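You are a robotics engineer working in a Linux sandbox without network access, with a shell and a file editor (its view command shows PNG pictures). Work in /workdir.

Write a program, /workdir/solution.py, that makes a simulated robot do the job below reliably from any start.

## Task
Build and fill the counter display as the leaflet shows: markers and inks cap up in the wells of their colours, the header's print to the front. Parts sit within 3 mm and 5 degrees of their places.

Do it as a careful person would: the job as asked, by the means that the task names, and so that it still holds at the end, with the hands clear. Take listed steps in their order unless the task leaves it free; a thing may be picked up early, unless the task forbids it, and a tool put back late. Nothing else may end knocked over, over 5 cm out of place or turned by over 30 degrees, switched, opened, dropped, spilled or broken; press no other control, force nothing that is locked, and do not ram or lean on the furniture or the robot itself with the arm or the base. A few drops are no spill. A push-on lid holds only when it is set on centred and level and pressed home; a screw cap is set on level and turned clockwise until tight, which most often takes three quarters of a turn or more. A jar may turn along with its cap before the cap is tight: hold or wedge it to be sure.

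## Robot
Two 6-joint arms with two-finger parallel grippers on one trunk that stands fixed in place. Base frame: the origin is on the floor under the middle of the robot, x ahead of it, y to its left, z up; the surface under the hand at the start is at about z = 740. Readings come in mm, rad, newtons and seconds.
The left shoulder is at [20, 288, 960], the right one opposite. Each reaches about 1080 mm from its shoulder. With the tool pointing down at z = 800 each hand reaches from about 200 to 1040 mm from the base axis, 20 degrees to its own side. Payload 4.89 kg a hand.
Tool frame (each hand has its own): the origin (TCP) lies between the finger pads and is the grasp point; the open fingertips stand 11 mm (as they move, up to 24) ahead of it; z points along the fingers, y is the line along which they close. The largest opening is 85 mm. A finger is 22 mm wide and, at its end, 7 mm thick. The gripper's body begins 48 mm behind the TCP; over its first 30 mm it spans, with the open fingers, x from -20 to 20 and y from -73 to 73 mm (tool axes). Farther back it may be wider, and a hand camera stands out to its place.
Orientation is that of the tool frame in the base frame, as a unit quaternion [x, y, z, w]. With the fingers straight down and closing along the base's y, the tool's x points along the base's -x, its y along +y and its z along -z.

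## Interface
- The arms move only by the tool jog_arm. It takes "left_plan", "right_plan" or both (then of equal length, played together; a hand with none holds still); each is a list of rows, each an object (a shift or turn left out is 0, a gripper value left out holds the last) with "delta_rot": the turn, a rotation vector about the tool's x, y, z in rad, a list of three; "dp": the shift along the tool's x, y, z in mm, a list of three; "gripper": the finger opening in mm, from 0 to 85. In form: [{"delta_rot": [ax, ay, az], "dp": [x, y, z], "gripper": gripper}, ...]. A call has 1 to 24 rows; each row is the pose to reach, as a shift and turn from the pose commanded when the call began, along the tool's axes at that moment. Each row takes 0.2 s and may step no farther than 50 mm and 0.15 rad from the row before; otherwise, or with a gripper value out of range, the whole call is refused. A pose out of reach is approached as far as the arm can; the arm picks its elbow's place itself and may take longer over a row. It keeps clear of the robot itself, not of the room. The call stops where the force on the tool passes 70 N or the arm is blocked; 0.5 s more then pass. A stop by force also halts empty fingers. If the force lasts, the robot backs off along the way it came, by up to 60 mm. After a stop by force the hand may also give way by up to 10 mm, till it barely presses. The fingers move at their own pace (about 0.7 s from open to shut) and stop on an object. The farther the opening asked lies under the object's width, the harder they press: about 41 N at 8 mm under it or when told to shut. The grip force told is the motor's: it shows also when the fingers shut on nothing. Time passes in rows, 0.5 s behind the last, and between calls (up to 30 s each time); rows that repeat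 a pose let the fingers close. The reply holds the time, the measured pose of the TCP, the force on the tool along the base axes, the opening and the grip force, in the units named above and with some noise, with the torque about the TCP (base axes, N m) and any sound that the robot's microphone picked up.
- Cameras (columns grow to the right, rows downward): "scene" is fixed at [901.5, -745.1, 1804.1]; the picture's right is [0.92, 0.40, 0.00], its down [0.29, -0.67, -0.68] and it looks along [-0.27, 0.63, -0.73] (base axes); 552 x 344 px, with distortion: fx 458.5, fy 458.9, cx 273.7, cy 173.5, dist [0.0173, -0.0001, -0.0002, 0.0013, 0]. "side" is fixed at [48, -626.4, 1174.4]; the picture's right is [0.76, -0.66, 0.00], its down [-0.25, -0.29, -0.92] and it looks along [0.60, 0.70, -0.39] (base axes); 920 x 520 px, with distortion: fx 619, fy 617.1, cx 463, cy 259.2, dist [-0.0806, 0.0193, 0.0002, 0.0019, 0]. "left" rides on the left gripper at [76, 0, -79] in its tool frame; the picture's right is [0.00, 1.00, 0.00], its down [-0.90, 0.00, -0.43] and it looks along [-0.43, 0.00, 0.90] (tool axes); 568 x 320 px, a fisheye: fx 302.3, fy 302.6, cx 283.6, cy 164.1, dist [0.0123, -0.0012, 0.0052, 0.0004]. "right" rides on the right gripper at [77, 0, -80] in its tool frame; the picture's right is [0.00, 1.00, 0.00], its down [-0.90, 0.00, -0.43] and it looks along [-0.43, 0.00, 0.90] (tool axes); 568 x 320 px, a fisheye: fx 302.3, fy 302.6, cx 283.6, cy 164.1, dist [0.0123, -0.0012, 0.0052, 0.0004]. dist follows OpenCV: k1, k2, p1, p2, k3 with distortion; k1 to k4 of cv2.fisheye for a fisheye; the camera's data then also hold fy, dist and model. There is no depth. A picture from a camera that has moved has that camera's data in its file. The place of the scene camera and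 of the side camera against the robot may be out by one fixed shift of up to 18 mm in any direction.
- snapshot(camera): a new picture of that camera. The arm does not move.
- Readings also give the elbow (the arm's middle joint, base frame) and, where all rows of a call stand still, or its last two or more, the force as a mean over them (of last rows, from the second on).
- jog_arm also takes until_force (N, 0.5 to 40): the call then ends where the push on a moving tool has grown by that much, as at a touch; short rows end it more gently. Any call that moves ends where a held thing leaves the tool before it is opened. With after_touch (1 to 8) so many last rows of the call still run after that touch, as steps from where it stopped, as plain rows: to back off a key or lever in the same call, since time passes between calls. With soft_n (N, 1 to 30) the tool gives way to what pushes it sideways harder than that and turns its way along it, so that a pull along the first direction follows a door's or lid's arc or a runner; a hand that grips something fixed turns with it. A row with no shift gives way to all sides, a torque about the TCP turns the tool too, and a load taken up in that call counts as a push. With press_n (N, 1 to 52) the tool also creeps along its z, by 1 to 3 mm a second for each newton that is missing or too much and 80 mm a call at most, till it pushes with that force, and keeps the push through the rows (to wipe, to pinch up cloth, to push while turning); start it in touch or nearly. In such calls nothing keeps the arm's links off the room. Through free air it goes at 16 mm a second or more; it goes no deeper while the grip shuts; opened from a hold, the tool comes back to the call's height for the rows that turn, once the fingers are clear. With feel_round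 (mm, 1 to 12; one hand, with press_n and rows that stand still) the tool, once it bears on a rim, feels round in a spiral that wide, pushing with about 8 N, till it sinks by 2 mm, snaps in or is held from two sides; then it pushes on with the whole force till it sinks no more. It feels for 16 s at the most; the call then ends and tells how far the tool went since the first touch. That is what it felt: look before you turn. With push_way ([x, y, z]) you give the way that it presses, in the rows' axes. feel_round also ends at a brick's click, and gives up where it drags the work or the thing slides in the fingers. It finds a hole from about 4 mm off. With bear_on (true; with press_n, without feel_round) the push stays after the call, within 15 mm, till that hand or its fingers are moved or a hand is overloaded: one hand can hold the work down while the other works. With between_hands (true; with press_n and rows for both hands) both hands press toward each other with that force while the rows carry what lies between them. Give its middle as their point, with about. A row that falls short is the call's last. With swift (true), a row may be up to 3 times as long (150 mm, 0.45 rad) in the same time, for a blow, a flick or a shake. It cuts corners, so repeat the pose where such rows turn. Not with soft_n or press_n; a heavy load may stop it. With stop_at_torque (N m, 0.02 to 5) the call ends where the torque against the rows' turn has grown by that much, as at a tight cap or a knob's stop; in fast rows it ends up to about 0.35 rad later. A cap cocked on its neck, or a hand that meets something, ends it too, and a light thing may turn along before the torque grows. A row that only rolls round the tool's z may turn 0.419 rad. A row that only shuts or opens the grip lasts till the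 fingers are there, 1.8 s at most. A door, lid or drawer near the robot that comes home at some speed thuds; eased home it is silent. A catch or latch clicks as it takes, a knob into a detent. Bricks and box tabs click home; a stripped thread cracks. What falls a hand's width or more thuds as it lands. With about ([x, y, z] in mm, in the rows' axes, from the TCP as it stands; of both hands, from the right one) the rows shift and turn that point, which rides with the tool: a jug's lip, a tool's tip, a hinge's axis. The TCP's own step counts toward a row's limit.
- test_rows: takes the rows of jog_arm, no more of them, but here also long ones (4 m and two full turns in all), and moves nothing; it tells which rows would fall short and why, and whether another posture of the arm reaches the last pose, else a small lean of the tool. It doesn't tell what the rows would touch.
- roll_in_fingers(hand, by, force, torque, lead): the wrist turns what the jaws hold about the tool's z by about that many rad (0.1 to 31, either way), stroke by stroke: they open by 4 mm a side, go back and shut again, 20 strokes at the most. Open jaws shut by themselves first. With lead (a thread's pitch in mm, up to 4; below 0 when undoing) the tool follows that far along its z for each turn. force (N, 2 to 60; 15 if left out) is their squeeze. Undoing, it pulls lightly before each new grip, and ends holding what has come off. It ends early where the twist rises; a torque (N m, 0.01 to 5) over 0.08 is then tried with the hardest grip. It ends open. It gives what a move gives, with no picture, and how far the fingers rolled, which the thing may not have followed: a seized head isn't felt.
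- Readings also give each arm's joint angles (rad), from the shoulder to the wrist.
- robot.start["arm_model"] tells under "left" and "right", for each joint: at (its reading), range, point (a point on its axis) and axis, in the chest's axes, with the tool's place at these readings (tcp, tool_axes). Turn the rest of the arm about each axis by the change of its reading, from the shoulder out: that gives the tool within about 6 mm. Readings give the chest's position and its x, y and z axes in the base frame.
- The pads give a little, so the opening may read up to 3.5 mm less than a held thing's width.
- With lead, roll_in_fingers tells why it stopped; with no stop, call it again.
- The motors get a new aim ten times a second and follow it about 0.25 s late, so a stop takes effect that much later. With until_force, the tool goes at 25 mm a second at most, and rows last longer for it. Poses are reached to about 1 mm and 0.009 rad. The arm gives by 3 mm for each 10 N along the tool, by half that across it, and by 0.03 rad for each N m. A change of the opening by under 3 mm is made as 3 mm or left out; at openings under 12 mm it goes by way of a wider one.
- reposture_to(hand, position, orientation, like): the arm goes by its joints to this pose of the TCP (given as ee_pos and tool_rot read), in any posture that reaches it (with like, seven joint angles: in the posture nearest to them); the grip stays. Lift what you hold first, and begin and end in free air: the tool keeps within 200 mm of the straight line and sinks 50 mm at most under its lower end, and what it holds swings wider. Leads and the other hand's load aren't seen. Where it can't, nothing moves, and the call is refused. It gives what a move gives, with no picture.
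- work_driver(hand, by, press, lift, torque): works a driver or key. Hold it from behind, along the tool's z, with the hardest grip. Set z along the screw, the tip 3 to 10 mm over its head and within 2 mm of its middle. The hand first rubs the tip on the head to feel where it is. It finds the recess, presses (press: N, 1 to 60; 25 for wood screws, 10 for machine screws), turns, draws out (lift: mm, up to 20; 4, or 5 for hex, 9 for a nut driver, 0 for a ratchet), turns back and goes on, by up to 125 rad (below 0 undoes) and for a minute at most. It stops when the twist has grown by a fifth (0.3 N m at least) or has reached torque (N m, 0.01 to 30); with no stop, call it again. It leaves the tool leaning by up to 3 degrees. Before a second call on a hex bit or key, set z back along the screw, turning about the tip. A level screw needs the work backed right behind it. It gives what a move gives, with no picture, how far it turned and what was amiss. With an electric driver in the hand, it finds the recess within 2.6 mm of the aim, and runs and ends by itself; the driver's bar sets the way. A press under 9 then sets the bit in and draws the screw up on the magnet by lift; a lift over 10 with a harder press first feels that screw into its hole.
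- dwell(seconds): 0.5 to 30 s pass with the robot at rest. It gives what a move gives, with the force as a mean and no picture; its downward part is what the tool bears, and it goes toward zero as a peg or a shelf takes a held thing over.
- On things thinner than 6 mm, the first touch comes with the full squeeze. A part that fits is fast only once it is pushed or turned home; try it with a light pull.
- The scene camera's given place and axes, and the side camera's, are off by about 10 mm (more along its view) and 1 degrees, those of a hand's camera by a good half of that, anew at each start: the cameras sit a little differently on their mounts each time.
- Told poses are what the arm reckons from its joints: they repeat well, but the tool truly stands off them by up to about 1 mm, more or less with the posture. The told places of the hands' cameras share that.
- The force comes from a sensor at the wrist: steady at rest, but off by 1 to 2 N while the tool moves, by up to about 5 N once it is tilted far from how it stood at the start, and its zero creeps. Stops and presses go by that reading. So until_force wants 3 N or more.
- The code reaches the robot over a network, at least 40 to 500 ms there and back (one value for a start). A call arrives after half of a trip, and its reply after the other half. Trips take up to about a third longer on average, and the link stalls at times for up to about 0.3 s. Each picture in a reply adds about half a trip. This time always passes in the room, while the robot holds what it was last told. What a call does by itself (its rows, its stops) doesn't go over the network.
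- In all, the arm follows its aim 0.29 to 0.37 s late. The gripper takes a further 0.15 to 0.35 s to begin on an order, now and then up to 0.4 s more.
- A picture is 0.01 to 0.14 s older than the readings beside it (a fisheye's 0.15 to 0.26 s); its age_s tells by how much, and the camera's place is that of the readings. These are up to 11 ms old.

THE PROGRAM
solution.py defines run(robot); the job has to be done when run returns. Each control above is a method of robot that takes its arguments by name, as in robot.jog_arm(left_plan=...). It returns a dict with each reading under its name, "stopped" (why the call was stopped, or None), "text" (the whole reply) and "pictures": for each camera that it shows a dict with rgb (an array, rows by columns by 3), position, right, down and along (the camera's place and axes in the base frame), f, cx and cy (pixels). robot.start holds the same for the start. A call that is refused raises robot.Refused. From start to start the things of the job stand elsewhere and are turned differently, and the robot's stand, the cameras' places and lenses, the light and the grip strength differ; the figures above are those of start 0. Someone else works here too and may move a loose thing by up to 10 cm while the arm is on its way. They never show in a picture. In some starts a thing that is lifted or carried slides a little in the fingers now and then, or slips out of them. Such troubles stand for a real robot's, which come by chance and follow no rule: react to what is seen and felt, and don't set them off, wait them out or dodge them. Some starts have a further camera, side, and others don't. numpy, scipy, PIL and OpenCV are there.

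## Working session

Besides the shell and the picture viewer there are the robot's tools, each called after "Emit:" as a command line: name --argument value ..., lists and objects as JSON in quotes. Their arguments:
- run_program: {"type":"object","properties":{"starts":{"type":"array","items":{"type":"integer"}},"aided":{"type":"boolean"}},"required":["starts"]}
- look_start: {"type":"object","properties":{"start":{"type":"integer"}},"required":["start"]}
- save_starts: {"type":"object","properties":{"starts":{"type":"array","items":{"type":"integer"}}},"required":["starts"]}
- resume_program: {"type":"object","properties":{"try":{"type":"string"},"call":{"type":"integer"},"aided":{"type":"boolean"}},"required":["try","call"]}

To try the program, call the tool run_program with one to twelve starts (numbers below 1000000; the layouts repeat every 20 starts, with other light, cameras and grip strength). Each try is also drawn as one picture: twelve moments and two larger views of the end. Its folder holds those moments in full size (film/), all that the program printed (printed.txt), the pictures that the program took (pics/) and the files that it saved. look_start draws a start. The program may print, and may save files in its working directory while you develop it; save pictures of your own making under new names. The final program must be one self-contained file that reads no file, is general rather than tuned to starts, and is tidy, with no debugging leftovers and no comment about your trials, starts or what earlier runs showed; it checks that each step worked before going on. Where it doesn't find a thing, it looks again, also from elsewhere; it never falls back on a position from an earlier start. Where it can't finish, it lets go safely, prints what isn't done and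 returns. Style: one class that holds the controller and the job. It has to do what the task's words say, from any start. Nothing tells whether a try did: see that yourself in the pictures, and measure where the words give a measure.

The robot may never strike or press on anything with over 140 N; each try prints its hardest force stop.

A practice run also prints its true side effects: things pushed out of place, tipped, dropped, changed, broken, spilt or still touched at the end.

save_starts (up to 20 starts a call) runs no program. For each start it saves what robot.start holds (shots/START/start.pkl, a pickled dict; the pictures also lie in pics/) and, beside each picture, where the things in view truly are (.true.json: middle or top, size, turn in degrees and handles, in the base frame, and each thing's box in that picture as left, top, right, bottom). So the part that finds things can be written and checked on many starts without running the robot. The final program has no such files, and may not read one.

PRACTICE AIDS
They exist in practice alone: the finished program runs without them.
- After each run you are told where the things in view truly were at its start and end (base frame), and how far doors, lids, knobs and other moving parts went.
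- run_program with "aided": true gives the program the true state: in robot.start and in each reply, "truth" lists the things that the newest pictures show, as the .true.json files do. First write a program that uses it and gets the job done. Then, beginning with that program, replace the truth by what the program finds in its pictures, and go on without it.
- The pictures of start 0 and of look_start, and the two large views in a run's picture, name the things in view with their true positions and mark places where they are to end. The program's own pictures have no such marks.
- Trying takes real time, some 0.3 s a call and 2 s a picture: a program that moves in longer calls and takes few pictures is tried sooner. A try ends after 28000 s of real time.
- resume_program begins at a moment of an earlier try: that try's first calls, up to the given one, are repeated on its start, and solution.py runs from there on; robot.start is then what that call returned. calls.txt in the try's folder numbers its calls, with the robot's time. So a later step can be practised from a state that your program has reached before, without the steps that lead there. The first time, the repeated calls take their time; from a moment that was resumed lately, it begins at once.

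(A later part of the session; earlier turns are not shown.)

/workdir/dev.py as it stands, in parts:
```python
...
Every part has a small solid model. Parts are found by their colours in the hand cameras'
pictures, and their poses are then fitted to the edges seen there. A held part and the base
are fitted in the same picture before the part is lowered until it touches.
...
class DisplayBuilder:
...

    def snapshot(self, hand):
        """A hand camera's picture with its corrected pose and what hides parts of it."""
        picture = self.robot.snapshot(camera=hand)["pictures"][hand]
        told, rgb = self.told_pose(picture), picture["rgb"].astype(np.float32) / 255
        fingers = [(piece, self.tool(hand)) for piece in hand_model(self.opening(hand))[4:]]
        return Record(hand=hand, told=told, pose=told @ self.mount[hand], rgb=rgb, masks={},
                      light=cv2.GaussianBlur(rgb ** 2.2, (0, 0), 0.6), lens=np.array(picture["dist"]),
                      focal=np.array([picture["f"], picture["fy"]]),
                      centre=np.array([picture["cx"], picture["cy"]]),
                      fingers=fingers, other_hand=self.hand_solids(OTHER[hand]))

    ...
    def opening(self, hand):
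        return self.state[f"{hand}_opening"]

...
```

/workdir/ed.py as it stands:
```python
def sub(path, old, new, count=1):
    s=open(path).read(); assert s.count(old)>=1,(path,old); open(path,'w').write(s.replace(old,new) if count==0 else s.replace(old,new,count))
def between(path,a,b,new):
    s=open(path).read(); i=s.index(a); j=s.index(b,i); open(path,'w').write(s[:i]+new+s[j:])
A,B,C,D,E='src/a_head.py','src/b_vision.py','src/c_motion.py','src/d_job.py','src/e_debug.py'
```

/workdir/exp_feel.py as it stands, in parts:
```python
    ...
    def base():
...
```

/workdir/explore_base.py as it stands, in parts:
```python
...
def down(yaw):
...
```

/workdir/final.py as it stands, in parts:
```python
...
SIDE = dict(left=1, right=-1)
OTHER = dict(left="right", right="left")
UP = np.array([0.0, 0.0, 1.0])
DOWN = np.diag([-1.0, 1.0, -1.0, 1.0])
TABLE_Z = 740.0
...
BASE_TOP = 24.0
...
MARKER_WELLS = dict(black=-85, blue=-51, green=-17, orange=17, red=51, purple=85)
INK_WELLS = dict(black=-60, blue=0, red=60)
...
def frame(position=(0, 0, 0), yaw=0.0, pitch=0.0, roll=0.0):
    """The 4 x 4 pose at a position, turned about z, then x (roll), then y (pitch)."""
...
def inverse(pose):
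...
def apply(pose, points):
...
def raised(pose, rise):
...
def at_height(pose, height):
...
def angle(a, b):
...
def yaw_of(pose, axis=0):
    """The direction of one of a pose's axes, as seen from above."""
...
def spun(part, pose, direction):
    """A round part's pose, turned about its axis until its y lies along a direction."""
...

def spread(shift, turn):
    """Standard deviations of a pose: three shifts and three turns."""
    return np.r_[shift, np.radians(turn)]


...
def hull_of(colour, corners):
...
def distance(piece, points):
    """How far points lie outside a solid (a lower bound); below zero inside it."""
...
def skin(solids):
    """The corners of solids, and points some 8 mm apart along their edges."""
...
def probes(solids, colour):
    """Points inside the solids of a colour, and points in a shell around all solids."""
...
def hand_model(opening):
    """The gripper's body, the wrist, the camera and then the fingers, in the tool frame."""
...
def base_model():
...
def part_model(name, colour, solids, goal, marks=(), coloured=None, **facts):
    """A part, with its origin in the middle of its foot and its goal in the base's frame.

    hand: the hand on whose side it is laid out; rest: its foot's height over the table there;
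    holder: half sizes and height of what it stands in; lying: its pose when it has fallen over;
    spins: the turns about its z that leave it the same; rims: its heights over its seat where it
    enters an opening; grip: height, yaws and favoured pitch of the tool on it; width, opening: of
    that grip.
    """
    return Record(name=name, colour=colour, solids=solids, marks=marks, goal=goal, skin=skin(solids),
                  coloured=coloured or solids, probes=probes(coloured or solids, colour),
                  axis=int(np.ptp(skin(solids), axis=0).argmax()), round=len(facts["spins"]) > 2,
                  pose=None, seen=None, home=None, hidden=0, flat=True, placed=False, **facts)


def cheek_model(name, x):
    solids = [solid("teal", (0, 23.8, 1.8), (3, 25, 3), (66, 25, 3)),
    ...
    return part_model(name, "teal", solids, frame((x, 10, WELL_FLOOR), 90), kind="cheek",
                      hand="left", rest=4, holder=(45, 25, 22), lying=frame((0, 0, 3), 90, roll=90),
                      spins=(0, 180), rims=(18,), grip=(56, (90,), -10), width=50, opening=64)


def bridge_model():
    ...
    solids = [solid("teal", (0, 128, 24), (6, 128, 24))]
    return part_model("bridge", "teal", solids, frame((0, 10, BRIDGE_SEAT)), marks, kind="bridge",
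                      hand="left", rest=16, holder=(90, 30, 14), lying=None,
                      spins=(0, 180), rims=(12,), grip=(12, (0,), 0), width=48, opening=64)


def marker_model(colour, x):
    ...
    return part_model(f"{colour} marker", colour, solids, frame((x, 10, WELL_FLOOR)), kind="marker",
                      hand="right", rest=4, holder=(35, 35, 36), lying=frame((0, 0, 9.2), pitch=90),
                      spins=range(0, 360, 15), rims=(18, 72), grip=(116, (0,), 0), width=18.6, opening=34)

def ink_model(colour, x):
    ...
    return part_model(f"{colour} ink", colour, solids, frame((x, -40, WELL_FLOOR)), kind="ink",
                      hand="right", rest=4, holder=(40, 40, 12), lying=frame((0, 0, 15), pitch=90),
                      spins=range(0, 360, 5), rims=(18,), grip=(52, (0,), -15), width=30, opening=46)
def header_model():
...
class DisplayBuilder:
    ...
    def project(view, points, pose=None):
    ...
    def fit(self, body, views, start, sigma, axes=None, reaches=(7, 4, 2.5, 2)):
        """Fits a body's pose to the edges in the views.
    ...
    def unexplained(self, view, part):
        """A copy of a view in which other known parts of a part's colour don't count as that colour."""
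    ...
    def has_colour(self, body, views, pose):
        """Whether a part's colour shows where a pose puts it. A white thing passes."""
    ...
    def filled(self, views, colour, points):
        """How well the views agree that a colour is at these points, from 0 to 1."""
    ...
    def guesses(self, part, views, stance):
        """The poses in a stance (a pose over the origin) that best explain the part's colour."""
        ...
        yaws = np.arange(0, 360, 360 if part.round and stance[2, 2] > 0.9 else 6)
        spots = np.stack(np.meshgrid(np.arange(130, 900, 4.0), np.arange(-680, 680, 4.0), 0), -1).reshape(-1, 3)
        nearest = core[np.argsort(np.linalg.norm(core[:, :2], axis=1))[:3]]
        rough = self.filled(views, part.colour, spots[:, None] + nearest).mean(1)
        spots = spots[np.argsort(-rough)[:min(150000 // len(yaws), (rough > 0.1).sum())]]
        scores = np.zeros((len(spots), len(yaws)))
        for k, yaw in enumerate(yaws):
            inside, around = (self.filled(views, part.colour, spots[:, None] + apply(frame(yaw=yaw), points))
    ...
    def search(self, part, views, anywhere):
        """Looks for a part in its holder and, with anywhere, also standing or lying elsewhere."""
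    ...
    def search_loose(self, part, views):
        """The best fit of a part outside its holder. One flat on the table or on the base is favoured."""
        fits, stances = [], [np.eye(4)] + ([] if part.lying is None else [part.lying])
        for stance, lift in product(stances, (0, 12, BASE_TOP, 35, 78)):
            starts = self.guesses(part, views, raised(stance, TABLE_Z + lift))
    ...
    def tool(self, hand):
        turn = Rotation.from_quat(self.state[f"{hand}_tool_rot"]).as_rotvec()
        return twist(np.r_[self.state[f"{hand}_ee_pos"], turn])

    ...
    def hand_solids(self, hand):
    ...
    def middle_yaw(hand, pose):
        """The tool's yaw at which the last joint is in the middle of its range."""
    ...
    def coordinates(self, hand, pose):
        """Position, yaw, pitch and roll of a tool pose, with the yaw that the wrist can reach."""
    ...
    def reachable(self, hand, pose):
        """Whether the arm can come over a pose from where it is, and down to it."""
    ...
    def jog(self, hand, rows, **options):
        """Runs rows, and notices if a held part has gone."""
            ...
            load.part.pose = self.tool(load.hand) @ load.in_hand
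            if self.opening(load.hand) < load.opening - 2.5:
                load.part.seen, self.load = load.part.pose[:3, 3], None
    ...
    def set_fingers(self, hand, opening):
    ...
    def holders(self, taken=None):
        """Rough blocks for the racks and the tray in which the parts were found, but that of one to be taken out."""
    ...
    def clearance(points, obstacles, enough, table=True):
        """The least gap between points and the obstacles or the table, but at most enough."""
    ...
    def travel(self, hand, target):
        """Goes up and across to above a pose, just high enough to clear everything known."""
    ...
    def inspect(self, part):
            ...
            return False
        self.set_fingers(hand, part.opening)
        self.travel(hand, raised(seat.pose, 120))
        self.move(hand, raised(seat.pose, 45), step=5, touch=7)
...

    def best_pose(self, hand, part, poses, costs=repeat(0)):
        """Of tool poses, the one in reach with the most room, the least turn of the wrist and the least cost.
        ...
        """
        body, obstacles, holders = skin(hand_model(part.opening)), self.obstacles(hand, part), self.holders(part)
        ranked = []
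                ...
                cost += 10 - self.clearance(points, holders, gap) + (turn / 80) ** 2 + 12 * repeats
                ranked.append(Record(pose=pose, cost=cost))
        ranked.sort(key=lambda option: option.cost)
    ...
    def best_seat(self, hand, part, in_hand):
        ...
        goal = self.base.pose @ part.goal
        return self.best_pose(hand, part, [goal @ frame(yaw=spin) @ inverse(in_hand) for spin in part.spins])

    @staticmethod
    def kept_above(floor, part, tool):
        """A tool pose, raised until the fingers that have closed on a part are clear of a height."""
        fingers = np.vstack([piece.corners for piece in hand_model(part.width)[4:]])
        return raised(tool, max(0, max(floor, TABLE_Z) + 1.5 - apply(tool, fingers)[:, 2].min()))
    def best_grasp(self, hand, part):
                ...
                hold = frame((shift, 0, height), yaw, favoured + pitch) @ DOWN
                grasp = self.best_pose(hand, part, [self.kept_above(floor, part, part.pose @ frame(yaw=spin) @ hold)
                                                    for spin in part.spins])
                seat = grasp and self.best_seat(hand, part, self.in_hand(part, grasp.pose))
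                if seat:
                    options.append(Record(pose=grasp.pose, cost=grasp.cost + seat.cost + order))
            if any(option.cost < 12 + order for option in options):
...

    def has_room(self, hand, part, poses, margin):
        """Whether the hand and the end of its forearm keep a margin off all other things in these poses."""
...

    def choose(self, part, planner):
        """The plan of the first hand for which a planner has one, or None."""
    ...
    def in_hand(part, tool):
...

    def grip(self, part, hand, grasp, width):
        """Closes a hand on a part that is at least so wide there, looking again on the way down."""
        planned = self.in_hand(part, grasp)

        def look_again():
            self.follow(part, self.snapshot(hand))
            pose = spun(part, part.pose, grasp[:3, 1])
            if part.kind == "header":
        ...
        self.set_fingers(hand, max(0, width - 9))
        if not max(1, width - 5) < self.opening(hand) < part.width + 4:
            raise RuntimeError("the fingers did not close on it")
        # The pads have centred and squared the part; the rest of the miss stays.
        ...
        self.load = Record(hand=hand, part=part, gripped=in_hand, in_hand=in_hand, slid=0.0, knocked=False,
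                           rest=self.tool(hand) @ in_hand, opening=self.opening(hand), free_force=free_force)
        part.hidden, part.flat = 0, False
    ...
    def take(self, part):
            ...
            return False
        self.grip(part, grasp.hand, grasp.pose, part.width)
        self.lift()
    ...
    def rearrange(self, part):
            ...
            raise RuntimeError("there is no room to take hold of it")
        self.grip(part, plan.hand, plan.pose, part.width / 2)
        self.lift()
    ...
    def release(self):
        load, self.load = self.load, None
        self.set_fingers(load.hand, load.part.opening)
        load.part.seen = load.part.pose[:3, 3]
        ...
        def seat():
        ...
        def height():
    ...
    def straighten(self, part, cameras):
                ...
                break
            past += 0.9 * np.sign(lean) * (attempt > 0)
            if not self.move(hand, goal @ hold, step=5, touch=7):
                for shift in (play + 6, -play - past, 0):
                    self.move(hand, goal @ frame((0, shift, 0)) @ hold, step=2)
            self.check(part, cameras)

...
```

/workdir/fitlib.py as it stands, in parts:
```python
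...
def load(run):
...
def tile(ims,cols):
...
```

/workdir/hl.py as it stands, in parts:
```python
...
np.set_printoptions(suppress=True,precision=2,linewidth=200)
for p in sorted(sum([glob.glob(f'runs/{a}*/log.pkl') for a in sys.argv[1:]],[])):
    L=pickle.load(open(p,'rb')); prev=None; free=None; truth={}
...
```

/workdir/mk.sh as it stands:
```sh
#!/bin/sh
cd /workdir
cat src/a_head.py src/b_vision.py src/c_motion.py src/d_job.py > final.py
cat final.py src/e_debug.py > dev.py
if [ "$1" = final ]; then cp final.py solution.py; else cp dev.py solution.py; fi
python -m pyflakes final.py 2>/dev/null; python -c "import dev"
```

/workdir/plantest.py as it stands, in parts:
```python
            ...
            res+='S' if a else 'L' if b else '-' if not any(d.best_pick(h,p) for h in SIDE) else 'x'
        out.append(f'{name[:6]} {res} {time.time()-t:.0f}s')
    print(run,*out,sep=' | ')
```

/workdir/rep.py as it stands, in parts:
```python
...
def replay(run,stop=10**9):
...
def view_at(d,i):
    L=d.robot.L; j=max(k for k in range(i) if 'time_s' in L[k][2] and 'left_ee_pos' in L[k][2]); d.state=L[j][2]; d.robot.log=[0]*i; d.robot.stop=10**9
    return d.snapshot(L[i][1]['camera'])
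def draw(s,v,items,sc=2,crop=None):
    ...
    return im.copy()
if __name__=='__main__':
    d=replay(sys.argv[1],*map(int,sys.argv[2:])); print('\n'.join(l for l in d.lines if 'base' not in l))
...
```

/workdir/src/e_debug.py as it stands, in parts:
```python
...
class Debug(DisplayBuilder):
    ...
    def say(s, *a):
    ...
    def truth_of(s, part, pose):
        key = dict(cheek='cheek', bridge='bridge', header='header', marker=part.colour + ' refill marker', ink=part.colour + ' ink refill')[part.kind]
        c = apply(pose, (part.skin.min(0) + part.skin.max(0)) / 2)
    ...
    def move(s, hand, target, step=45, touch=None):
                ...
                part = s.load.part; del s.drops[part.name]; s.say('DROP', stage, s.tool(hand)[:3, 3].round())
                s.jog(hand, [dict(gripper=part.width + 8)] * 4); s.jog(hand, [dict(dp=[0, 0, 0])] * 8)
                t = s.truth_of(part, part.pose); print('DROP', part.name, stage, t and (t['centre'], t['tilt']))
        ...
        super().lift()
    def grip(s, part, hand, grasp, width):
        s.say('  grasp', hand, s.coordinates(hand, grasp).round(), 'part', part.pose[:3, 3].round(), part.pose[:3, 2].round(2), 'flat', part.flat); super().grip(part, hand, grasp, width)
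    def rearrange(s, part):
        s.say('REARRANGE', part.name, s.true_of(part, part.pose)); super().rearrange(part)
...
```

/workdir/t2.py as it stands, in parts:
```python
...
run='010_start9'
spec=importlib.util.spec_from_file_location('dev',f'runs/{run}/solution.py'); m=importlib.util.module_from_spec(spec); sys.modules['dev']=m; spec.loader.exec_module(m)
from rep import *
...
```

View /workdir/m.png

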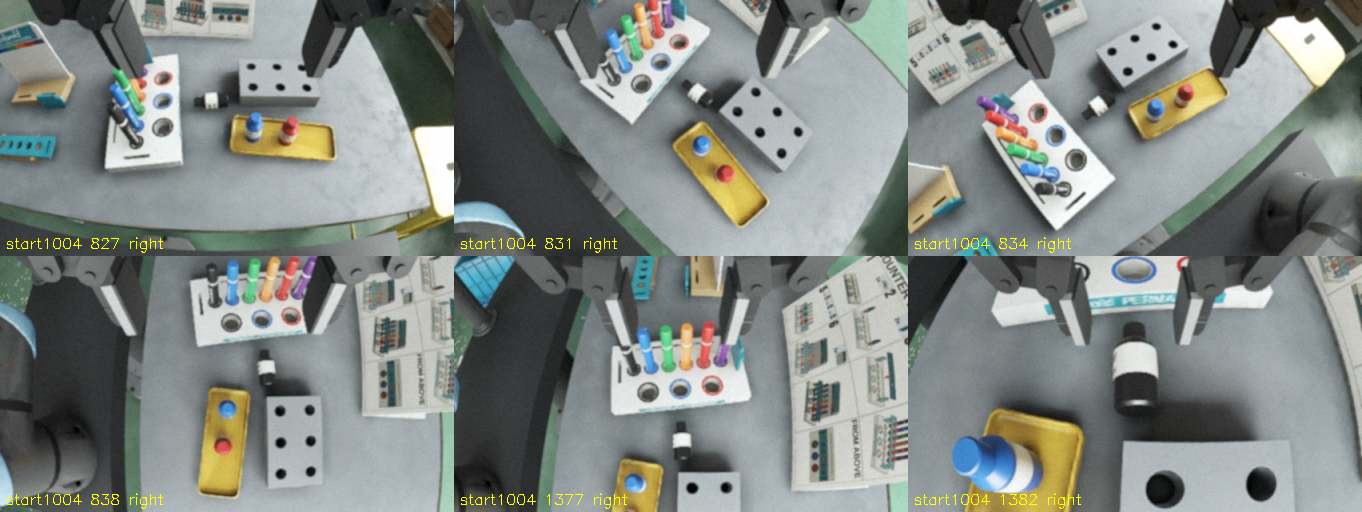

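```bash
cd /workdir && cat > mkcases.py <<'EOF'
"""Collects (views, scene, truth) after each injected drop, from recorded tries: cases.pkl"""
import sys,re,pickle,importlib.util,glob,os,cv2,numpy as np
run=sys.argv[1]
spec=importlib.util.spec_from_file_location('dev',f'runs/{run}/solution.py'); m=importlib.util.module_from_spec(spec); sys.modules['dev']=m; spec.loader.exec_module(m)
import rep
from dev import *
lines=open(f'runs/{run}/trace.txt').read().split('\n')
first=int(re.match(r'\[(\d+)',[l for l in lines if 'INSTALL' in l][0]).group(1))
d=rep.replay(run,first); L=d.robot.L; homes=[p.pose for p in d.parts]; cases=[]; done=set(); name=None
for k,l in enumerate(lines):
    if 'INSTALL' in l: name=l.split('INSTALL ')[1]
    if 'DONE' in l: done.add(name)
    if 'DROP' in l:
        n=int(re.match(r'\[(\d+)',l).group(1)); nxt=[int(re.match(r'\[(\d+)',x).group(1)) for x in lines[k:] if ' grasp ' in x or 'INSTALL' in x]
        idx=[i for i in range(n,min(nxt+[len(L)])) if L[i][0]=='snapshot' and L[i][2][L[i][1]['camera']+'_ee_pos'][2]>1030][:4] if 'left_ee_pos' in L[[i for i in range(n,len(L)) if L[i][0]=='snapshot'][0]][2] else []
        if not idx:
            idx=[]
            for i in range(n,min(nxt+[len(L)])):
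                if L[i][0]=='snapshot':
                    h=L[i][1]['camera']; j=max(q for q in range(i) if 'left_ee_pos' in L[q][2])
                    if L[j][2][h+'_ee_pos'][2]>1030 and L[j][2][h+'_opening']>80: idx.append(i)
            idx=idx[:4]
        T={}
        for i in idx:
            for t in L[i][2].get('truth',[]): T[t['name'],tuple(np.round(np.array(t['centre'])/8))]=t
        cases.append(dict(run=run,name=name,idx=idx,done=set(done),homes=homes,base=d.base.pose,mount=d.mount,tint=d.tint,truth=list(T.values()),leaflet=d.leaflet and (d.leaflet[0].corners,d.leaflet[1]),
            views=[{k:v for k,v in vars(rep.view_at(d,i)).items() if k in('hand','told','pose','rgb','lens','focal','centre')}|dict(state=d.state) for i in idx]))
for c in cases:
    for v in c['views']: v['rgb']=(v['rgb']*255).round().astype(np.uint8); v['state']={k:x for k,x in v['state'].items() if k!='pictures'}
pickle.dump(cases,open(f'runs/{run}/cases.pkl','wb')); print(run,[(c['name'],len(c['idx'])) for c in cases])
EOF
ls -d runs/01[67]_* runs/023_* | sed 's/runs.//' | timeout 560 xargs -P2 -n1 python mkcases.py 2>&1 | grep -v "replay ends" | cut -c1-200
```

```text
Traceback (most recent call last):
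  File "/workdir/mkcases.py", line 7, in <module>
    lines=open(f'runs/{run}/trace.txt').read().split('\n')
          ~~~~^^^^^^^^^^^^^^^^^^^^^^^^^
FileNotFoundError: [Errno 2] No such file or directory: 'runs/<function run at 0x7fd281367600>/trace.txt'
Traceback (most recent call last):
  File "/workdir/mkcases.py", line 7, in <module>
    lines=open(f'runs/{run}/trace.txt').read().split('\n')
          ~~~~^^^^^^^^^^^^^^^^^^^^^^^^^
FileNotFoundError: [Errno 2] No such file or directory: 'runs/<function run at 0x7fab24167600>/trace.txt'
Traceback (most recent call last):
  File "/workdir/mkcases.py", line 7, in <module>
    lines=open(f'runs/{run}/trace.txt').read().split('\n')
          ~~~~^^^^^^^^^^^^^^^^^^^^^^^^^
FileNotFoundError: [Errno 2] No such file or directory: 'runs/<function run at 0x7f9c524c7600>/trace.txt'
Traceback (most recent call last):
  File "/workdir/mkcases.py", line 7, in <module>
    lines=open(f'runs/{run}/trace.txt').read().split('\n')
          ~~~~^^^^^^^^^^^^^^^^^^^^^^^^^
FileNotFoundError: [Errno 2] No such file or directory: 'runs/<function run at 0x7f28ba583600>/trace.txt'
Traceback (most recent call last):
  File "/workdir/mkcases.py", line 7, in <module>
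    lines=open(f'runs/{run}/trace.txt').read().split('\n')
          ~~~~^^^^^^^^^^^^^^^^^^^^^^^^^
FileNotFoundError: [Errno 2] No such file or directory: 'runs/<function run at 0x7f7435877600>/trace.txt'
Traceback (most recent call last):
  File "/workdir/mkcases.py", line 7, in <module>
    lines=open(f'runs/{run}/trace.txt').read().split('\n')
          ~~~~^^^^^^^^^^^^^^^^^^^^^^^^^
FileNotFoundError: [Errno 2] No such file or directory: 'runs/<function run at 0x7f79f392b600>/trace.txt'
Traceback (most recent call last):
  File "/workdir/mkcases.py", line 7, in <module>
    lines=open(f'runs/{run}/trace.txt').read().split('\n')
          ~~~~^^^^^^^^^^^^^^^^^^^^^^^^^
FileNotFoundError: [Errno 2] No such file or directory: 'runs/<function run at 0x7f8dbeb9ba60>/trace.txt'
Traceback (most recent call last):
  File "/workdir/mkcases.py", line 7, in <module>
    lines=open(f'runs/{run}/trace.txt').read().split('\n')
          ~~~~^^^^^^^^^^^^^^^^^^^^^^^^^
FileNotFoundError: [Errno 2] No such file or directory: 'runs/<function run at 0x7ff00cc27a60>/trace.txt'
Traceback (most recent call last):
  File "/workdir/mkcases.py", line 7, in <module>
    lines=open(f'runs/{run}/trace.txt').read().split('\n')
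          ~~~~^^^^^^^^^^^^^^^^^^^^^^^^^
FileNotFoundError: [Errno 2] No such file or directory: 'runs/<function run at 0x7f62d47dba60>/trace.txt'
Traceback (most recent call last):
  File "/workdir/mkcases.py", line 7, in <module>
    lines=open(f'runs/{run}/trace.txt').read().split('\n')
          ~~~~^^^^^^^^^^^^^^^^^^^^^^^^^
FileNotFoundError: [Errno 2] No such file or directory: 'runs/<function run at 0x7f958ad67a60>/trace.txt'
Traceback (most recent call last):
  File "/workdir/mkcases.py", line 7, in <module>
    lines=open(f'runs/{run}/trace.txt').read().split('\n')
          ~~~~^^^^^^^^^^^^^^^^^^^^^^^^^
FileNotFoundError: [Errno 2] No such file or directory: 'runs/<function run at 0x7fcd67d9ba60>/trace.txt'
Traceback (most recent call last):
  File "/workdir/mkcases.py", line 7, in <module>
    lines=open(f'runs/{run}/trace.txt').read().split('\n')
          ~~~~^^^^^^^^^^^^^^^^^^^^^^^^^
FileNotFoundError: [Errno 2] No such file or directory: 'runs/<function run at 0x7f85f7103a60>/trace.txt'
Traceback (most recent call last):
  File "/workdir/mkcases.py", line 7, in <module>
    lines=open(f'runs/{run}/trace.txt').read().split('\n')
          ~~~~^^^^^^^^^^^^^^^^^^^^^^^^^
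FileNotFoundError: [Errno 2] No such file or directory: 'runs/<function run at 0x7f4e10b7fa60>/trace.txt'
Traceback (most recent call last):
  File "/workdir/mkcases.py", line 7, in <module>
    lines=open(f'runs/{run}/trace.txt').read().split('\n')
          ~~~~^^^^^^^^^^^^^^^^^^^^^^^^^
FileNotFoundError: [Errno 2] No such file or directory: 'runs/<function run at 0x7fccc772ba60>/trace.txt'
Traceback (most recent call last):
  File "/workdir/mkcases.py", line 7, in <module>
    lines=open(f'runs/{run}/trace.txt').read().split('\n')
          ~~~~^^^^^^^^^^^^^^^^^^^^^^^^^
FileNotFoundError: [Errno 2] No such file or directory: 'runs/<function run at 0x7f562e2d7c40>/trace.txt'
Traceback (most recent call last):
  File "/workdir/mkcases.py", line 7, in <module>
    lines=open(f'runs/{run}/trace.txt').read().split('\n')
          ~~~~^^^^^^^^^^^^^^^^^^^^^^^^^
FileNotFoundError: [Errno 2] No such file or directory: 'runs/<function run at 0x7fdd93997c40>/trace.txt'
Traceback (most recent call last):
  File "/workdir/mkcases.py", line 7, in <module>
    lines=open(f'runs/{run}/trace.txt').read().split('\n')
          ~~~~^^^^^^^^^^^^^^^^^^^^^^^^^
FileNotFoundError: [Errno 2] No such file or directory: 'runs/<function run at 0x7fb3e6053c40>/trace.txt'
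Traceback (most recent call last):
  File "/workdir/mkcases.py", line 7, in <module>
    lines=open(f'runs/{run}/trace.txt').read().split('\n')
          ~~~~^^^^^^^^^^^^^^^^^^^^^^^^^
FileNotFoundError: [Errno 2] No such file or directory: 'runs/<function run at 0x7f913ec1fc40>/trace.txt'
Traceback (most recent call last):
  File "/workdir/mkcases.py", line 7, in <module>
    lines=open(f'runs/{run}/trace.txt').read().split('\n')
          ~~~~^^^^^^^^^^^^^^^^^^^^^^^^^
FileNotFoundError: [Errno 2] No such file or directory: 'runs/<function run at 0x7f40a697bc40>/trace.txt'
Traceback (most recent call last):
  File "/workdir/mkcases.py", line 7, in <module>
    lines=open(f'runs/{run}/trace.txt').read().split('\n')
          ~~~~^^^^^^^^^^^^^^^^^^^^^^^^^
FileNotFoundError: [Errno 2] No such file or directory: 'runs/<function run at 0x7fa31f75fc40>/trace.txt'
```

```bash
cd /workdir && sed -i 's/^from dev import \*$//' mkcases.py && ls -d runs/01[67]_* runs/023_* | sed 's/runs.//' | timeout 570 xargs -P2 -n1 python mkcases.py 2>&1 | grep -v "replay ends" | cut -c1-160 | tail -24
```

```text
016_start116 [('bridge', 2)]
016_start119 [('first cheek', 2), ('red marker', 2), ('purple marker', 2), ('black ink', 4)]
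016_start131 [('second cheek', 2)]
016_start129 [('bridge', 4)]
016_start138 [('first cheek', 2)]
016_start133 [('second cheek', 2), ('green marker', 2), ('purple marker', 2), ('red ink', 2)]
017_start107 [('bridge', 2), ('black marker', 2), ('green marker', 2), ('black ink', 4)]
017_start116 [('bridge', 4)]
017_start122 [('second cheek', 2)]
017_start119 [('first cheek', 4)]
017_start129 [('bridge', 2), ('red marker', 2), ('purple marker', 2), ('black ink', 4)]
017_start131 [('second cheek', 4)]
017_start138 [('first cheek', 2)]
017_start133 [('second cheek', 4)]
023_start1012 [('bridge', 2), ('green marker', 2), ('purple marker', 2), ('blue ink', 4)]
023_start1013 [('second cheek', 3), ('blue marker', 2), ('purple marker', 2), ('black ink', 4)]
023_start1014 [('second cheek', 4), ('blue marker', 2), ('purple marker', 4), ('blue ink', 2)]
023_start1015 [('bridge', 4), ('green marker', 2), ('purple marker', 2), ('black ink', 4)]
023_start1004 [('first cheek', 2), ('blue marker', 2), ('green marker', 2), ('black ink', 4)]
023_start1016 [('bridge', 2), ('black marker', 2), ('orange marker', 2), ('red ink', 2)]
```

```bash
cd /workdir && cat > e6.py <<'EOF'
from ed import *
# stances
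sub(A, "holder=(45, 25, 22), lying=frame((0, 0, 3), 90, roll=90),\n                      spins=(0, 180),", "holder=(45, 25, 22),\n                      lying=[frame((0, 0, 3), 90, roll=90), frame((0, 0, 25), pitch=90)],\n                      spins=(0, 180),")
sub(A, "lying=None", "lying=[]", 0)
sub(A, "lying=frame((0, 0, 9.2), pitch=90)", "lying=[frame((0, 0, 9.2), pitch=90)]")
sub(A, "lying=frame((0, 0, 15), pitch=90)", "lying=[frame((0, 0, 15), pitch=90)]")
sub(A, "lying: its pose when it has fallen over;", "lying: its poses when it has fallen over;")
sub(B, '''        fits, stances = [], [np.eye(4)] + ([] if part.lying is None else [part.lying])
        for stance, lift in product(stances, (0, 12, BASE_TOP, 35, 78)):''', '''        fits = []
        for stance, lift in product([np.eye(4)] + part.lying, (0, 12, BASE_TOP, 35, 78)):''')
sub(B, '''        spots = np.stack(np.meshgrid(np.arange(130, 900, 4.0), np.arange(-680, 680, 4.0), 0), -1).reshape(-1, 3)
        nearest = core[np.argsort(np.linalg.norm(core[:, :2], axis=1))[:3]]
        rough = self.filled(views, part.colour, spots[:, None] + nearest).mean(1)
        spots = spots[np.argsort(-rough)''', '''        spots = np.stack(np.meshgrid(np.arange(130, 900, 4.0), np.arange(-680, 680, 4.0), 0), -1)
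        nearest = core[np.argsort(np.linalg.norm(core[:, :2], axis=1))[:3]]
        rough = self.filled(views, part.colour, spots + nearest).mean(-1)
        # Patches wider than any part, such as shadows or the floor, don't count.
        rough = cv2.morphologyEx(rough, cv2.MORPH_TOPHAT, np.ones((17, 17))).ravel()
        spots = spots.reshape(-1, 3)[np.argsort(-rough)''')
# per-grip widths
sub(D, "def best_pose(self, hand, part, poses, costs=repeat(0)):", "def best_pose(self, hand, part, poses, opening, costs=repeat(0)):")
sub(D, "skin(hand_model(part.opening)), self.obstacles(hand, part), self.holders(part)", "skin(hand_model(opening)), self.obstacles(hand, part), self.holders(part)")
sub(D, "ranked.append(Record(pose=pose, cost=cost))", "ranked.append(Record(pose=pose, opening=opening, cost=cost))")
sub(D, "        return self.best_pose(hand, part, [goal @ frame(yaw=spin) @ inverse(in_hand) for spin in part.spins])", "        poses = [goal @ frame(yaw=spin) @ inverse(in_hand) for spin in part.spins]\n        return self.best_pose(hand, part, poses, part.opening)")
sub(D, '''    def kept_above(floor, part, tool):
        """A tool pose, raised until the fingers that have closed on a part are clear of a height."""
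        fingers = np.vstack([piece.corners for piece in hand_model(part.width)[4:]])''', '''    def kept_above(floor, width, tool):
        """A tool pose, raised until fingers that have closed to a width are clear of a height."""
        fingers = np.vstack([piece.corners for piece in hand_model(width)[4:]])''')
sub(D, '''                grasp = self.best_pose(hand, part, [self.kept_above(floor, part, part.pose @ frame(yaw=spin) @ hold)
                                                    for spin in part.spins])
''', '''                poses = [self.kept_above(floor, part.width, part.pose @ frame(yaw=spin) @ hold) for spin in part.spins]
                grasp = self.best_pose(hand, part, poses, part.opening)
''')
sub(D, "options.append(Record(pose=grasp.pose, cost=grasp.cost + seat.cost + order))", "grasp.cost += seat.cost + order\n                    options.append(grasp)")
between(D, "    def has_room(self, hand, part, poses, margin):", "    def choose(", '''    def has_room(self, hand, part, poses, opening, margin):
        """Whether the hand and the end of its forearm keep a margin off all other things in these poses."""
        body = skin(hand_model(opening))[::2]
        forearm = [(x, y * SIDE[hand], -65) for x, y in product((-160, -100, -40), range(-50, 190, 25))]
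        points = np.vstack([np.vstack([apply(pose, body),
                                       apply(frame(apply(pose, (0, 0, -242)), self.middle_yaw(hand, pose)), forearm)])
                            for pose in poses])
        obstacles = self.obstacles(hand, part) + self.holders()
        return (points[:, 2].min() > TABLE_Z - 2 and self.clearance(points, obstacles, margin, False) >= margin
                and all(self.reachable(hand, pose) for pose in poses))

    def slants(self, part, lying):
        """The tool poses that take a part lying on the table at a slant, and that then stand it on its foot."""
        heading, spot = yaw_of(lying, 2), apply(lying, (0, 0, 0.58 * part.skin[:, 2].max()))
        pick = self.kept_above(TABLE_Z, girth(part, lying, heading), frame(spot, heading, 45) @ DOWN)
        return [pick, frame((*spot[:2], TABLE_Z), heading, -90) @ inverse(frame(lying[:3, 3], heading)) @ pick]

    def plan_stand_up(self, hand, part):
        """The first and last tool pose that stand a part up. It has to lie in the open, across the arm."""
        if not part.flat or part.pose[2, 2] > 0.5 or apply(part.pose, part.skin)[:, 2].min() > TABLE_Z + 5:
            return None
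        heading, poses = yaw_of(part.pose, 2), self.slants(part, part.pose)
        opening = girth(part, part.pose, heading) + 15
        across = abs(np.sin(np.radians(heading - self.middle_yaw(hand, part.pose @ DOWN)))) > 0.75
        if across and self.has_room(hand, part, poses, opening, 8):
            return Record(pose=poses[0], end=poses[1], opening=opening)

    def best_pick(self, hand, part):
        """The tool pose that takes a part from above, however it lies or leans: by its sides, else by its ends."""
        along, heights = part.skin[:, part.axis], apply(part.pose, part.skin)[:, 2]
        middle, reach = (along.max() + along.min()) / 2, np.ptp(along) / 2 - 12
        for turn, shifts in ((0, np.linspace(-reach, reach, 7)), (90, (0,))):
            heading, poses, costs = yaw_of(part.pose, part.axis) + turn, [], []
            width = girth(part, part.pose, heading)
            for shift, rise, flip, pitch in product(shifts, (0, 4), (0, 180), (0, -18, 18, -35, 35)):
                pose = frame(apply(part.pose, (middle + shift) * np.eye(3)[part.axis]), heading + flip, pitch) @ DOWN
                poses.append(self.kept_above(heights[abs(along - middle - shift) < 12].min() + rise, width, pose))
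                costs.append(abs(shift) / 15 + rise / 2 + abs(pitch) / 10)
            if width < 70 and (pick := self.best_pose(hand, part, poses, width + 15, costs)):
                return pick

    def plan_lay_out(self, hand, part):
        """The first and last tool pose that move a part to the nearest open place among the holders."""
        pick = self.best_pick(hand, part)
        if pick is None:
            return None
        heading, points = yaw_of(part.pose, part.axis), apply(part.pose, part.skin)
        middle = np.r_[points.mean(0)[:2], points[:, 2].min()]
        stance = max(part.lying, key=lambda pose: abs(pose[2, :3] @ part.pose[2, :3]), default=None)
        homes = np.array([other.home[:2, 3] for other in self.parts if other.home is not None])
        spots = product(*map(np.arange, homes.min(0) - (20, 160), homes.max(0) + (20, 160), (30, 30)))
        spots = sorted(spots, key=lambda spot: np.linalg.norm(middle[:2] - spot))
        obstacles = self.obstacles(hand, part) + self.holders()
        for margin, spot, turn in product((35, 18), spots, (90, -90)):
            place = frame((*spot, TABLE_Z))
            shift = place @ frame(yaw=self.middle_yaw(hand, place @ DOWN) + turn) @ inverse(frame(middle, heading))
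            if self.clearance(apply(shift, points), obstacles, margin, False) >= margin:
                poses = [shift @ pick.pose]
                if stance is not None:
                    poses += self.slants(part, at_height(shift @ frame(part.pose[:3, 3], heading), TABLE_Z) @ stance)
                if self.has_room(hand, part, poses, pick.opening, margin):
                    return Record(pose=pick.pose, end=poses[0], opening=pick.opening)

''')
sub(A, "def spread(shift, turn):", '''def girth(part, pose, heading):
    """How wide a part in some pose is, level and square to a heading."""
    return np.ptp(apply(pose, part.skin) @ frame(yaw=heading)[:3, 1])


def spread(shift, turn):''')
sub(D, '''    def grip(self, part, hand, grasp, width):
        """Closes a hand on a part that is at least so wide there, looking again on the way down."""
        planned = self.in_hand(part, grasp)
''', '''    def grip(self, part, plan, width):
        """Closes a hand on a part that is at least so wide there, looking again on the way down."""
        hand, grasp, planned = plan.hand, plan.pose, self.in_hand(part, plan.pose)
''')
sub(D, "pose = spun(part, part.pose, grasp[:3, 1])", "pose = spun(part, part.pose, (grasp @ planned)[:3, 1])")
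sub(D, "        self.set_fingers(hand, part.opening)\n        self.travel(hand, raised(grasp, 110))", "        self.set_fingers(hand, plan.opening)\n        self.travel(hand, raised(grasp, 110))")
sub(D, '''        if not max(1, width - 5) < self.opening(hand) < part.width + 4:
''', '''        if not max(1, width - 5) < self.opening(hand) < plan.opening - 10:
            self.shunned.append(target)
''')
sub(D, '''                           rest=self.tool(hand) @ in_hand, opening=self.opening(hand), free_force=free_force)''', '''                           rest=self.tool(hand) @ in_hand, width=self.opening(hand), opening=plan.opening,
                           free_force=free_force)''')
sub(C, "load.opening - 2.5", "load.width - 2.5")
sub(D, "self.set_fingers(load.hand, load.part.opening)", "self.set_fingers(load.hand, load.opening)")
sub(D, "self.grip(part, grasp.hand, grasp.pose, part.width)", "self.grip(part, grasp, part.width)")
sub(D, "self.grip(part, plan.hand, plan.pose, part.width / 2)", "self.grip(part, plan, girth(part, part.pose, yaw_of(plan.pose @ DOWN)) / 2)")
# header: creep
sub(D, '''                for shift in (play + 6, -play - past, 0):
                    self.move(hand, goal @ frame((0, shift, 0)) @ hold, step=2)
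''', '''                for shift in (play + 6, 1.5 - play):
                    self.move(hand, goal @ frame((0, shift, 0)) @ hold, step=2)
                for _ in range(20):
                    if (inverse(goal) @ self.tool(hand))[1, 3] > 0.2 - play - past:
                        self.move(hand, frame(-0.5 * goal[:3, 1]) @ self.tool(hand))
                self.move(hand, goal @ hold, step=2)
''')
sub(D, "past += 0.9 * np.sign(lean) * (attempt > 0)", "past += 0.6 * np.sign(lean) * (attempt > 0)")
between(E, "    def grip(s, part, hand, grasp, width):", "    def rearrange(", '''    def grip(s, part, plan, width):
        s.say('  grasp', plan.hand, s.coordinates(plan.hand, plan.pose).round(), round(plan.opening), 'part', part.pose[:3, 3].round(), part.pose[:3, 2].round(2), 'flat', part.flat); super().grip(part, plan, width)
''')
sub(E, "s.jog(hand, [dict(gripper=part.width + 8)] * 4)", "s.jog(hand, [dict(gripper=part.width + 8)] * 4)")
EOF
python e6.py && ./mk.sh && cat > casetest.py <<'EOF'
from rep import *
import glob,time
from multiprocessing import Pool
def build(c):
    d=Debug.__new__(Debug); d.robot=Record(log=[],truth=c['truth'],start=None); d.lines=[]
    d.state=c['views'][0]['state']; d.base=base_model(); d.base.pose=c['base']
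    d.parts=[cheek_model("first cheek", -114), cheek_model("second cheek", 114), bridge_model(),*(marker_model(*w) for w in MARKER_WELLS.items()),*(ink_model(*w) for w in INK_WELLS.items()), header_model()]
    d.mount,d.tint,d.shunned,d.load,d.wide_views=c['mount'],c['tint'],[],None,[]
    d.leaflet=c['leaflet'] and (hull_of(None,c['leaflet'][0]),c['leaflet'][1]); later=False
    for p,h in zip(d.parts,c['homes']):
        p.home=h
        if p.name in c['done']: p.pose,p.placed=d.base.pose@p.goal,True
        elif p.name==c['name']: part=p; later=True
        elif later or p.kind=='bridge': p.pose,p.hidden=h,TABLE_Z+p.holder[2]
    V=[]
    for v in c['views']:
        d.state=v['state']; rgb=v['rgb'].astype(np.float32)/255; h=v['hand']
        V.append(Record(**{**v,'rgb':rgb},masks={},light=cv2.GaussianBlur(rgb**2.2,(0,0),0.6),fingers=[(s,d.tool(h)) for s in hand_model(d.opening(h))[4:]],other_hand=d.hand_solids(OTHER[h])))
    return d,part,V
def one(c):
    d,p,V=build(c); t=time.time()
    key=dict(cheek='cheek',bridge='bridge',marker=p.colour+' refill marker',ink=p.colour+' ink refill')[p.kind]
    T=[x for x in c['truth'] if key in x['name']]
    if not T or min(x['centre'][2] for x in T)<700: return None
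    for k in range(2,len(V)+1):
        if d.search(p,V[:k][-3:],True): break
    else: return f"{c['run']} {p.name}: MISSED {[(x['centre'],x['tilt']) for x in T]}"
    tr=d.truth_of(p,p.pose); e=apply(p.pose,(p.skin.min(0)+p.skin.max(0))/2)-tr['centre']; dt=abs(abs(90-angle(p.pose[:3,2],UP))-abs(90-tr['tilt']))
    s=[l for l in d.lines if 'search' in l]
    d.reachable=lambda hand,pose: np.linalg.norm(pose[:2,3]-(20,288*SIDE[hand]))<850 and np.linalg.norm(pose[:2,3])>230
    d.park=lambda hand: None; d.state=dict(d.state)
    for hand in SIDE: d.state[f'{hand}_ee_pos']=[380,430*SIDE[hand],1080]; d.state[f'{hand}_tool_rot']=[0,1,0,0]
    plan='G' if p.pose[2,2]>0.8 and d.choose(p,d.best_grasp) else 'S' if d.choose(p,d.plan_stand_up) else 'L' if d.choose(p,d.plan_lay_out) else 'NOPLAN'
    ok=np.linalg.norm(e)<3 and dt<4
    return f"{c['run']} {p.name}: {'ok' if ok else 'BAD'} {plan} v{k} "+('' if ok else f"err {e.round()} tilt {angle(p.pose[:3,2],UP):.0f}/{tr['tilt']} at {tr['centre']}")+f" {time.time()-t:.0f}s"
if __name__=='__main__':
    C=[c for f in sorted(glob.glob('runs/*/cases.pkl')) for c in pickle.load(open(f,'rb')) if len(sys.argv)<2 or any(a in c['run']+' '+c['name'] for a in sys.argv[1:])]
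    with Pool(2) as P:
        for r in P.imap(one,C):
            if r: print(r.replace('_start',' '),flush=True)
EOF
OMP_NUM_THREADS=1 timeout 570 python casetest.py cheek "black ink" bridge
```

```text
016 116 bridge: ok G v2  18s
016 119 first cheek: ok L v2  38s
016 119 black ink: MISSED [([349.0, -232.0, 755.0], 90)]
016 129 bridge: ok G v2  17s
016 131 second cheek: ok L v2  31s
016 133 second cheek: ok L v2  38s
016 138 first cheek: BAD L v2 err [ 4.  2. -1.] tilt 94/90 at [326.0, -20.0, 743.0] 31s
017 107 bridge: ok G v2  12s
017 107 black ink: MISSED [([631.0, -244.0, 755.0], 90)]
017 116 bridge: ok L v2  19s
017 119 first cheek: ok NOPLAN v2  27s
017 122 second cheek: ok L v2  43s
017 129 bridge: ok G v2  14s
017 129 black ink: MISSED [([600.0, -91.0, 755.0], 90)]
017 133 second cheek: BAD L v2 err [ 3. -1. -4.] tilt 109/112 at [614.0, -129.0, 790.0] 28s
017 138 first cheek: ok L v2  33s
023 1004 first cheek: ok L v2  49s
023 1004 black ink: MISSED [([439.0, -253.0, 755.0], 90)]
023 1012 bridge: ok G v2  21s
023 1013 second cheek: ok L v2  25s
023 1013 black ink: ok L v3  47s
023 1014 second cheek: BAD NOPLAN v2 err [-3. -1.  1.] tilt 90/90 at [602.0, 282.0, 787.0] 22s
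023 1015 bridge: MISSED [([466.0, 259.0, 754.0], 28)]
023 1016 bridge: BAD L v2 err [-1. -3. -1.] tilt 14/172 at [426.0, 244.0, 761.0] 16s
```

```bash
cd /workdir && cat > blk.py <<'EOF'
from casetest import *
from fitlib import tile
C=[c for f in sorted(glob.glob('runs/*/cases.pkl')) for c in pickle.load(open(f,'rb')) if c['name']=='black ink']
ims=[]
for c in C:
    d,p,V=build(c); T=[x for x in c['truth'] if 'black ink' in x['name']]
    if not T or T[0]['centre'][2]<700: continue
    t=T[0]; V=[d.unexplained(v,p) for v in V[:3]]; p.hidden=0; st=raised(p.lying[0],TABLE_Z)
    G=d.guesses(p,V,st); cen=lambda P: apply(P,(0,0,33))
    near=[(i,round(np.linalg.norm(cen(g)-t['centre']))) for i,g in enumerate(G) if np.linalg.norm(cen(g)-t['centre'])<25]
    sig=spread((4,4,0.6),(0.2,0.2,6))
    fits=[d.fit(p,V,frame((*t['centre'][:2],0),y)@frame((-33,0,0))@st,sig,frame(t['centre'])) for y in range(0,360,20)]
    b=max(fits,key=lambda f:f.merit)
    print(c['run'],len(G),near,'best',round(b.share,2),b.count,round(b.merit,1),(cen(b.pose)-t['centre']).round(1),d.has_colour(p,V,b.pose),[round(d.fit(p,V,G[i],sig,frame(G[i][:3,3])).share,2) for i,_ in near])
    v=V[0]; q=d.project(v,np.array(t['centre'])).round().astype(int); q=np.array([567,319])-q; q=np.clip(q,40,[527,279])
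    ims.append(draw(d,v,[(p,b.pose)],3,(q[0]-40,q[1]-40,q[0]+40,q[1]+40)))
    m=cv2.resize((np.clip(v.masks['black'],0,1)*255).astype(np.uint8)[::-1,::-1],None,fx=3,fy=3)[(q[1]-40)*3:(q[1]+40)*3,(q[0]-40)*3:(q[0]+40)*3]; ims.append(np.dstack([m]*3))
tile(ims[0::2]+ims[1::2],len(ims)//2)
EOF
python blk.py
```

```text
016_start119 24 [] best 0.75 166 9.7 [-1.1  1.1 -0. ] True []
017_start107 23 [(7, 15)] best 0.56 105 5.8 [-1.3 -0.3 -0. ] True [0.26]
017_start129 21 [(0, 20), (3, 4), (6, 13), (11, 22), (16, 20), (19, 4)] best 0.81 123 9.0 [-1.4  1.2 -0.2] True [0.33, 0.32, 0.32, 0.25, 0.21, 0.28]
023_start1004 22 [(14, 23)] best 0.78 160 9.8 [-0.6  0.7 -0. ] True [0.13]
023_start1013 18 [(3, 7), (17, 7)] best 0.75 152 9.2 [0.7 0.3 0.1] True [0.74, 0.38]
```

View /workdir/m.png

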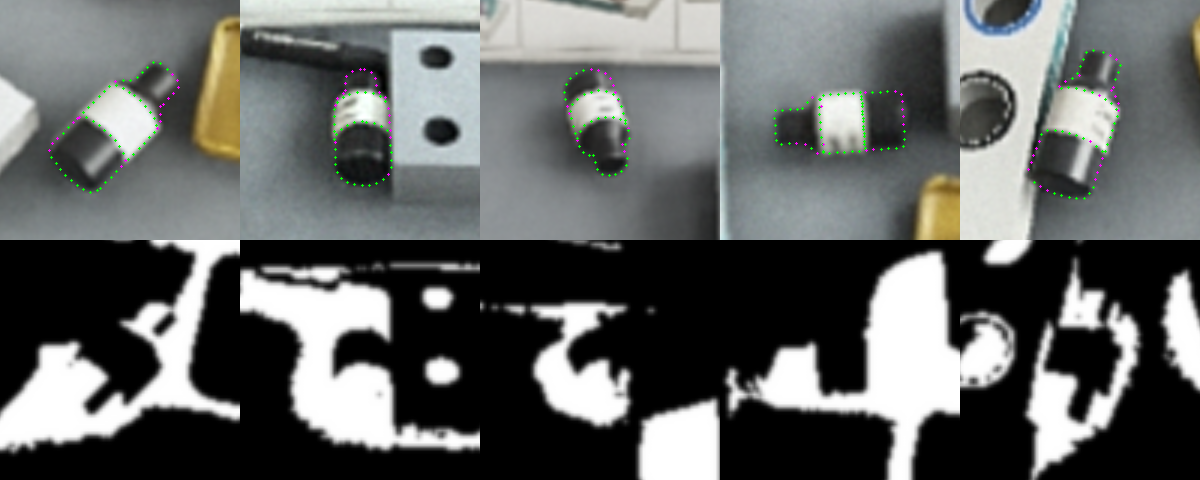

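```bash
cd /workdir && cat > e7.py <<'EOF'
from ed import *
between(A, "def probes(solids, colour):", "def hand_model(", '''def probes(solids, colour):
    """Points inside the solids of a colour, in a shell around all solids, and inside the other solids."""
    corners = np.vstack([piece.corners for piece in solids])
    cloud = np.random.default_rng(0).uniform(corners.min(0) - 9, corners.max(0) + 9, (4000, 3))
    gaps = np.array([distance(piece, cloud) for piece in solids])
    inside = gaps[[piece.colour == colour for piece in solids]].min(0)
    return cloud[inside < -1][:64], cloud[abs(gaps.min(0) - 7) < 2][:64], cloud[(gaps.min(0) < -1) & (inside > 1)][:16]


''')
between(B, "        core, shell = (apply(stance, points) for points in part.probes)", "        yaws = np.arange(0, 360", '''        probed = [apply(stance, points) for points in part.probes]
        middle = probed[0].mean(0) * [1, 1, 0]
        core, shell, label = (points[points[:, 2] > part.hidden] - middle for points in probed)
''')
between(B, "            inside, around = (self.filled(views, part.colour, spots[:, None]", "        found = []\n        while", '''            def mean(colour, points):
                return self.filled(views, colour, spots[:, None] + apply(frame(yaw=yaw), points)).mean(1)

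            scores[:, k] = mean(part.colour, core[:32]) - mean(part.colour, shell[:32])
            if part.colour == "black":
                # Shadows pass for black too, so the white label has to tell.
                scores[:, k] += 2 * (mean("white", label) - mean("white", core[:16]))
''')
EOF
python e7.py && ./mk.sh && python blk.py
```

```text
016_start119 12 [(0, 5), (2, 6), (4, 3), (9, 5), (11, 6)] best 0.75 166 9.7 [-1.1  1.1 -0. ] True [0.24, 0.22, 0.75, 0.23, 0.2]
017_start107 12 [(3, 7), (5, 12)] best 0.56 105 5.8 [-1.3 -0.3 -0. ] True [0.4, 0.32]
017_start129 5 [(0, 4), (2, 5), (3, 9), (4, 4)] best 0.81 123 9.0 [-1.4  1.2 -0.2] True [0.36, 0.27, 0.61, 0.26]
023_start1004 8 [(0, 5), (1, 6), (2, 10), (3, 5), (5, 6), (6, 5), (7, 6)] best 0.78 160 9.8 [-0.6  0.7 -0. ] True [0.42, 0.77, 0.21, 0.37, 0.24, 0.3, 0.39]
023_start1013 2 [(0, 7), (1, 7)] best 0.75 152 9.2 [0.7 0.3 0.1] True [0.74, 0.38]
```

```bash
cd /workdir && cat > inittest.py <<'EOF'
from rep import *
import re,glob,io,contextlib
from multiprocessing import Pool
def one(run):
    lines=open(f'runs/{run}/trace.txt').read().split('\n')
    first=int(re.match(r'\[(\d+)',[l for l in lines if 'INSTALL' in l][0]).group(1))
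    with contextlib.redirect_stdout(io.StringIO()) as o: d=replay(run,first)
    L=d.robot.L; T={}
    for e in L[:first]:
        for t in e[2].get('truth',[]): T[t['name'],tuple(t['centre'])]=t
    d.robot.truth=list(T.values()); out=[]
    for p in d.parts:
        if p.pose is None: out.append(p.name+' NONE'); continue
        e=np.linalg.norm(apply(p.pose,(p.skin.min(0)+p.skin.max(0))/2)-d.truth_of(p,p.pose)['centre'])
        if e>2.5: out.append(f'{p.name} {e:.1f}')
    sh=[l.split()[6] for l in d.lines if 'search black' in l]
    return f"{run[-4:]} {'' if len(d.robot.log)==first else 'DIVERGED '+str(len(d.robot.log))} {' '.join(sh)} {out or ''}"
if __name__=='__main__':
    R=[r.split('/')[1] for a in sys.argv[1:] for r in sorted(glob.glob(f'runs/{a}*'))]
    with Pool(2) as P: print(' | '.join(P.map(one,R)))
EOF
OMP_NUM_THREADS=1 timeout 280 python casetest.py "black"; OMP_NUM_THREADS=1 timeout 290 python inittest.py 019
```

```text
016 119 black ink: ok L v2  24s
017 107 black marker: ok L v2  23s
017 107 black ink: ok L v2  24s
017 129 black ink: ok L v2  22s
023 1004 black ink: ok L v2  22s
023 1013 black ink: ok L v2  21s
023 1016 black marker: ok G v2  20s
1000  0.8 0.76 ['black marker 2.6', 'red marker 2.5'] | 1001  0.78 0.66  | 1002  0.79 0.74  | 1003  0.8 0.75 ['second cheek 3.6'] | 1006 DIVERGED 49 0.85 ['first cheek NONE', 'second cheek NONE', 'bridge NONE', 'black ink NONE', 'blue ink NONE', 'red ink NONE', 'header NONE'] | 1008 DIVERGED 38 0.78 ['first cheek NONE', 'second cheek NONE', 'bridge NONE', 'black marker 3.3', 'blue marker 2.9', 'orange marker 4.0', 'red marker 3.1', 'black ink NONE', 'blue ink NONE', 'red ink NONE', 'header NONE'] | 1012 DIVERGED 38 0.84 ['first cheek NONE', 'second cheek NONE', 'bridge NONE', 'black ink NONE', 'blue ink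 NONE', 'red ink NONE', 'header NONE'] | 1013 DIVERGED 37 0.83 ['first cheek NONE', 'second cheek NONE', 'bridge NONE', 'black marker 2.5', 'black ink NONE', 'blue ink NONE', 'red ink NONE', 'header NONE'] | 1014  0.86 0.71  | 1015  0.85 0.8  | 1016  0.9 0.81 ['bridge 3.0'] | 1017  0.84 0.73 
```

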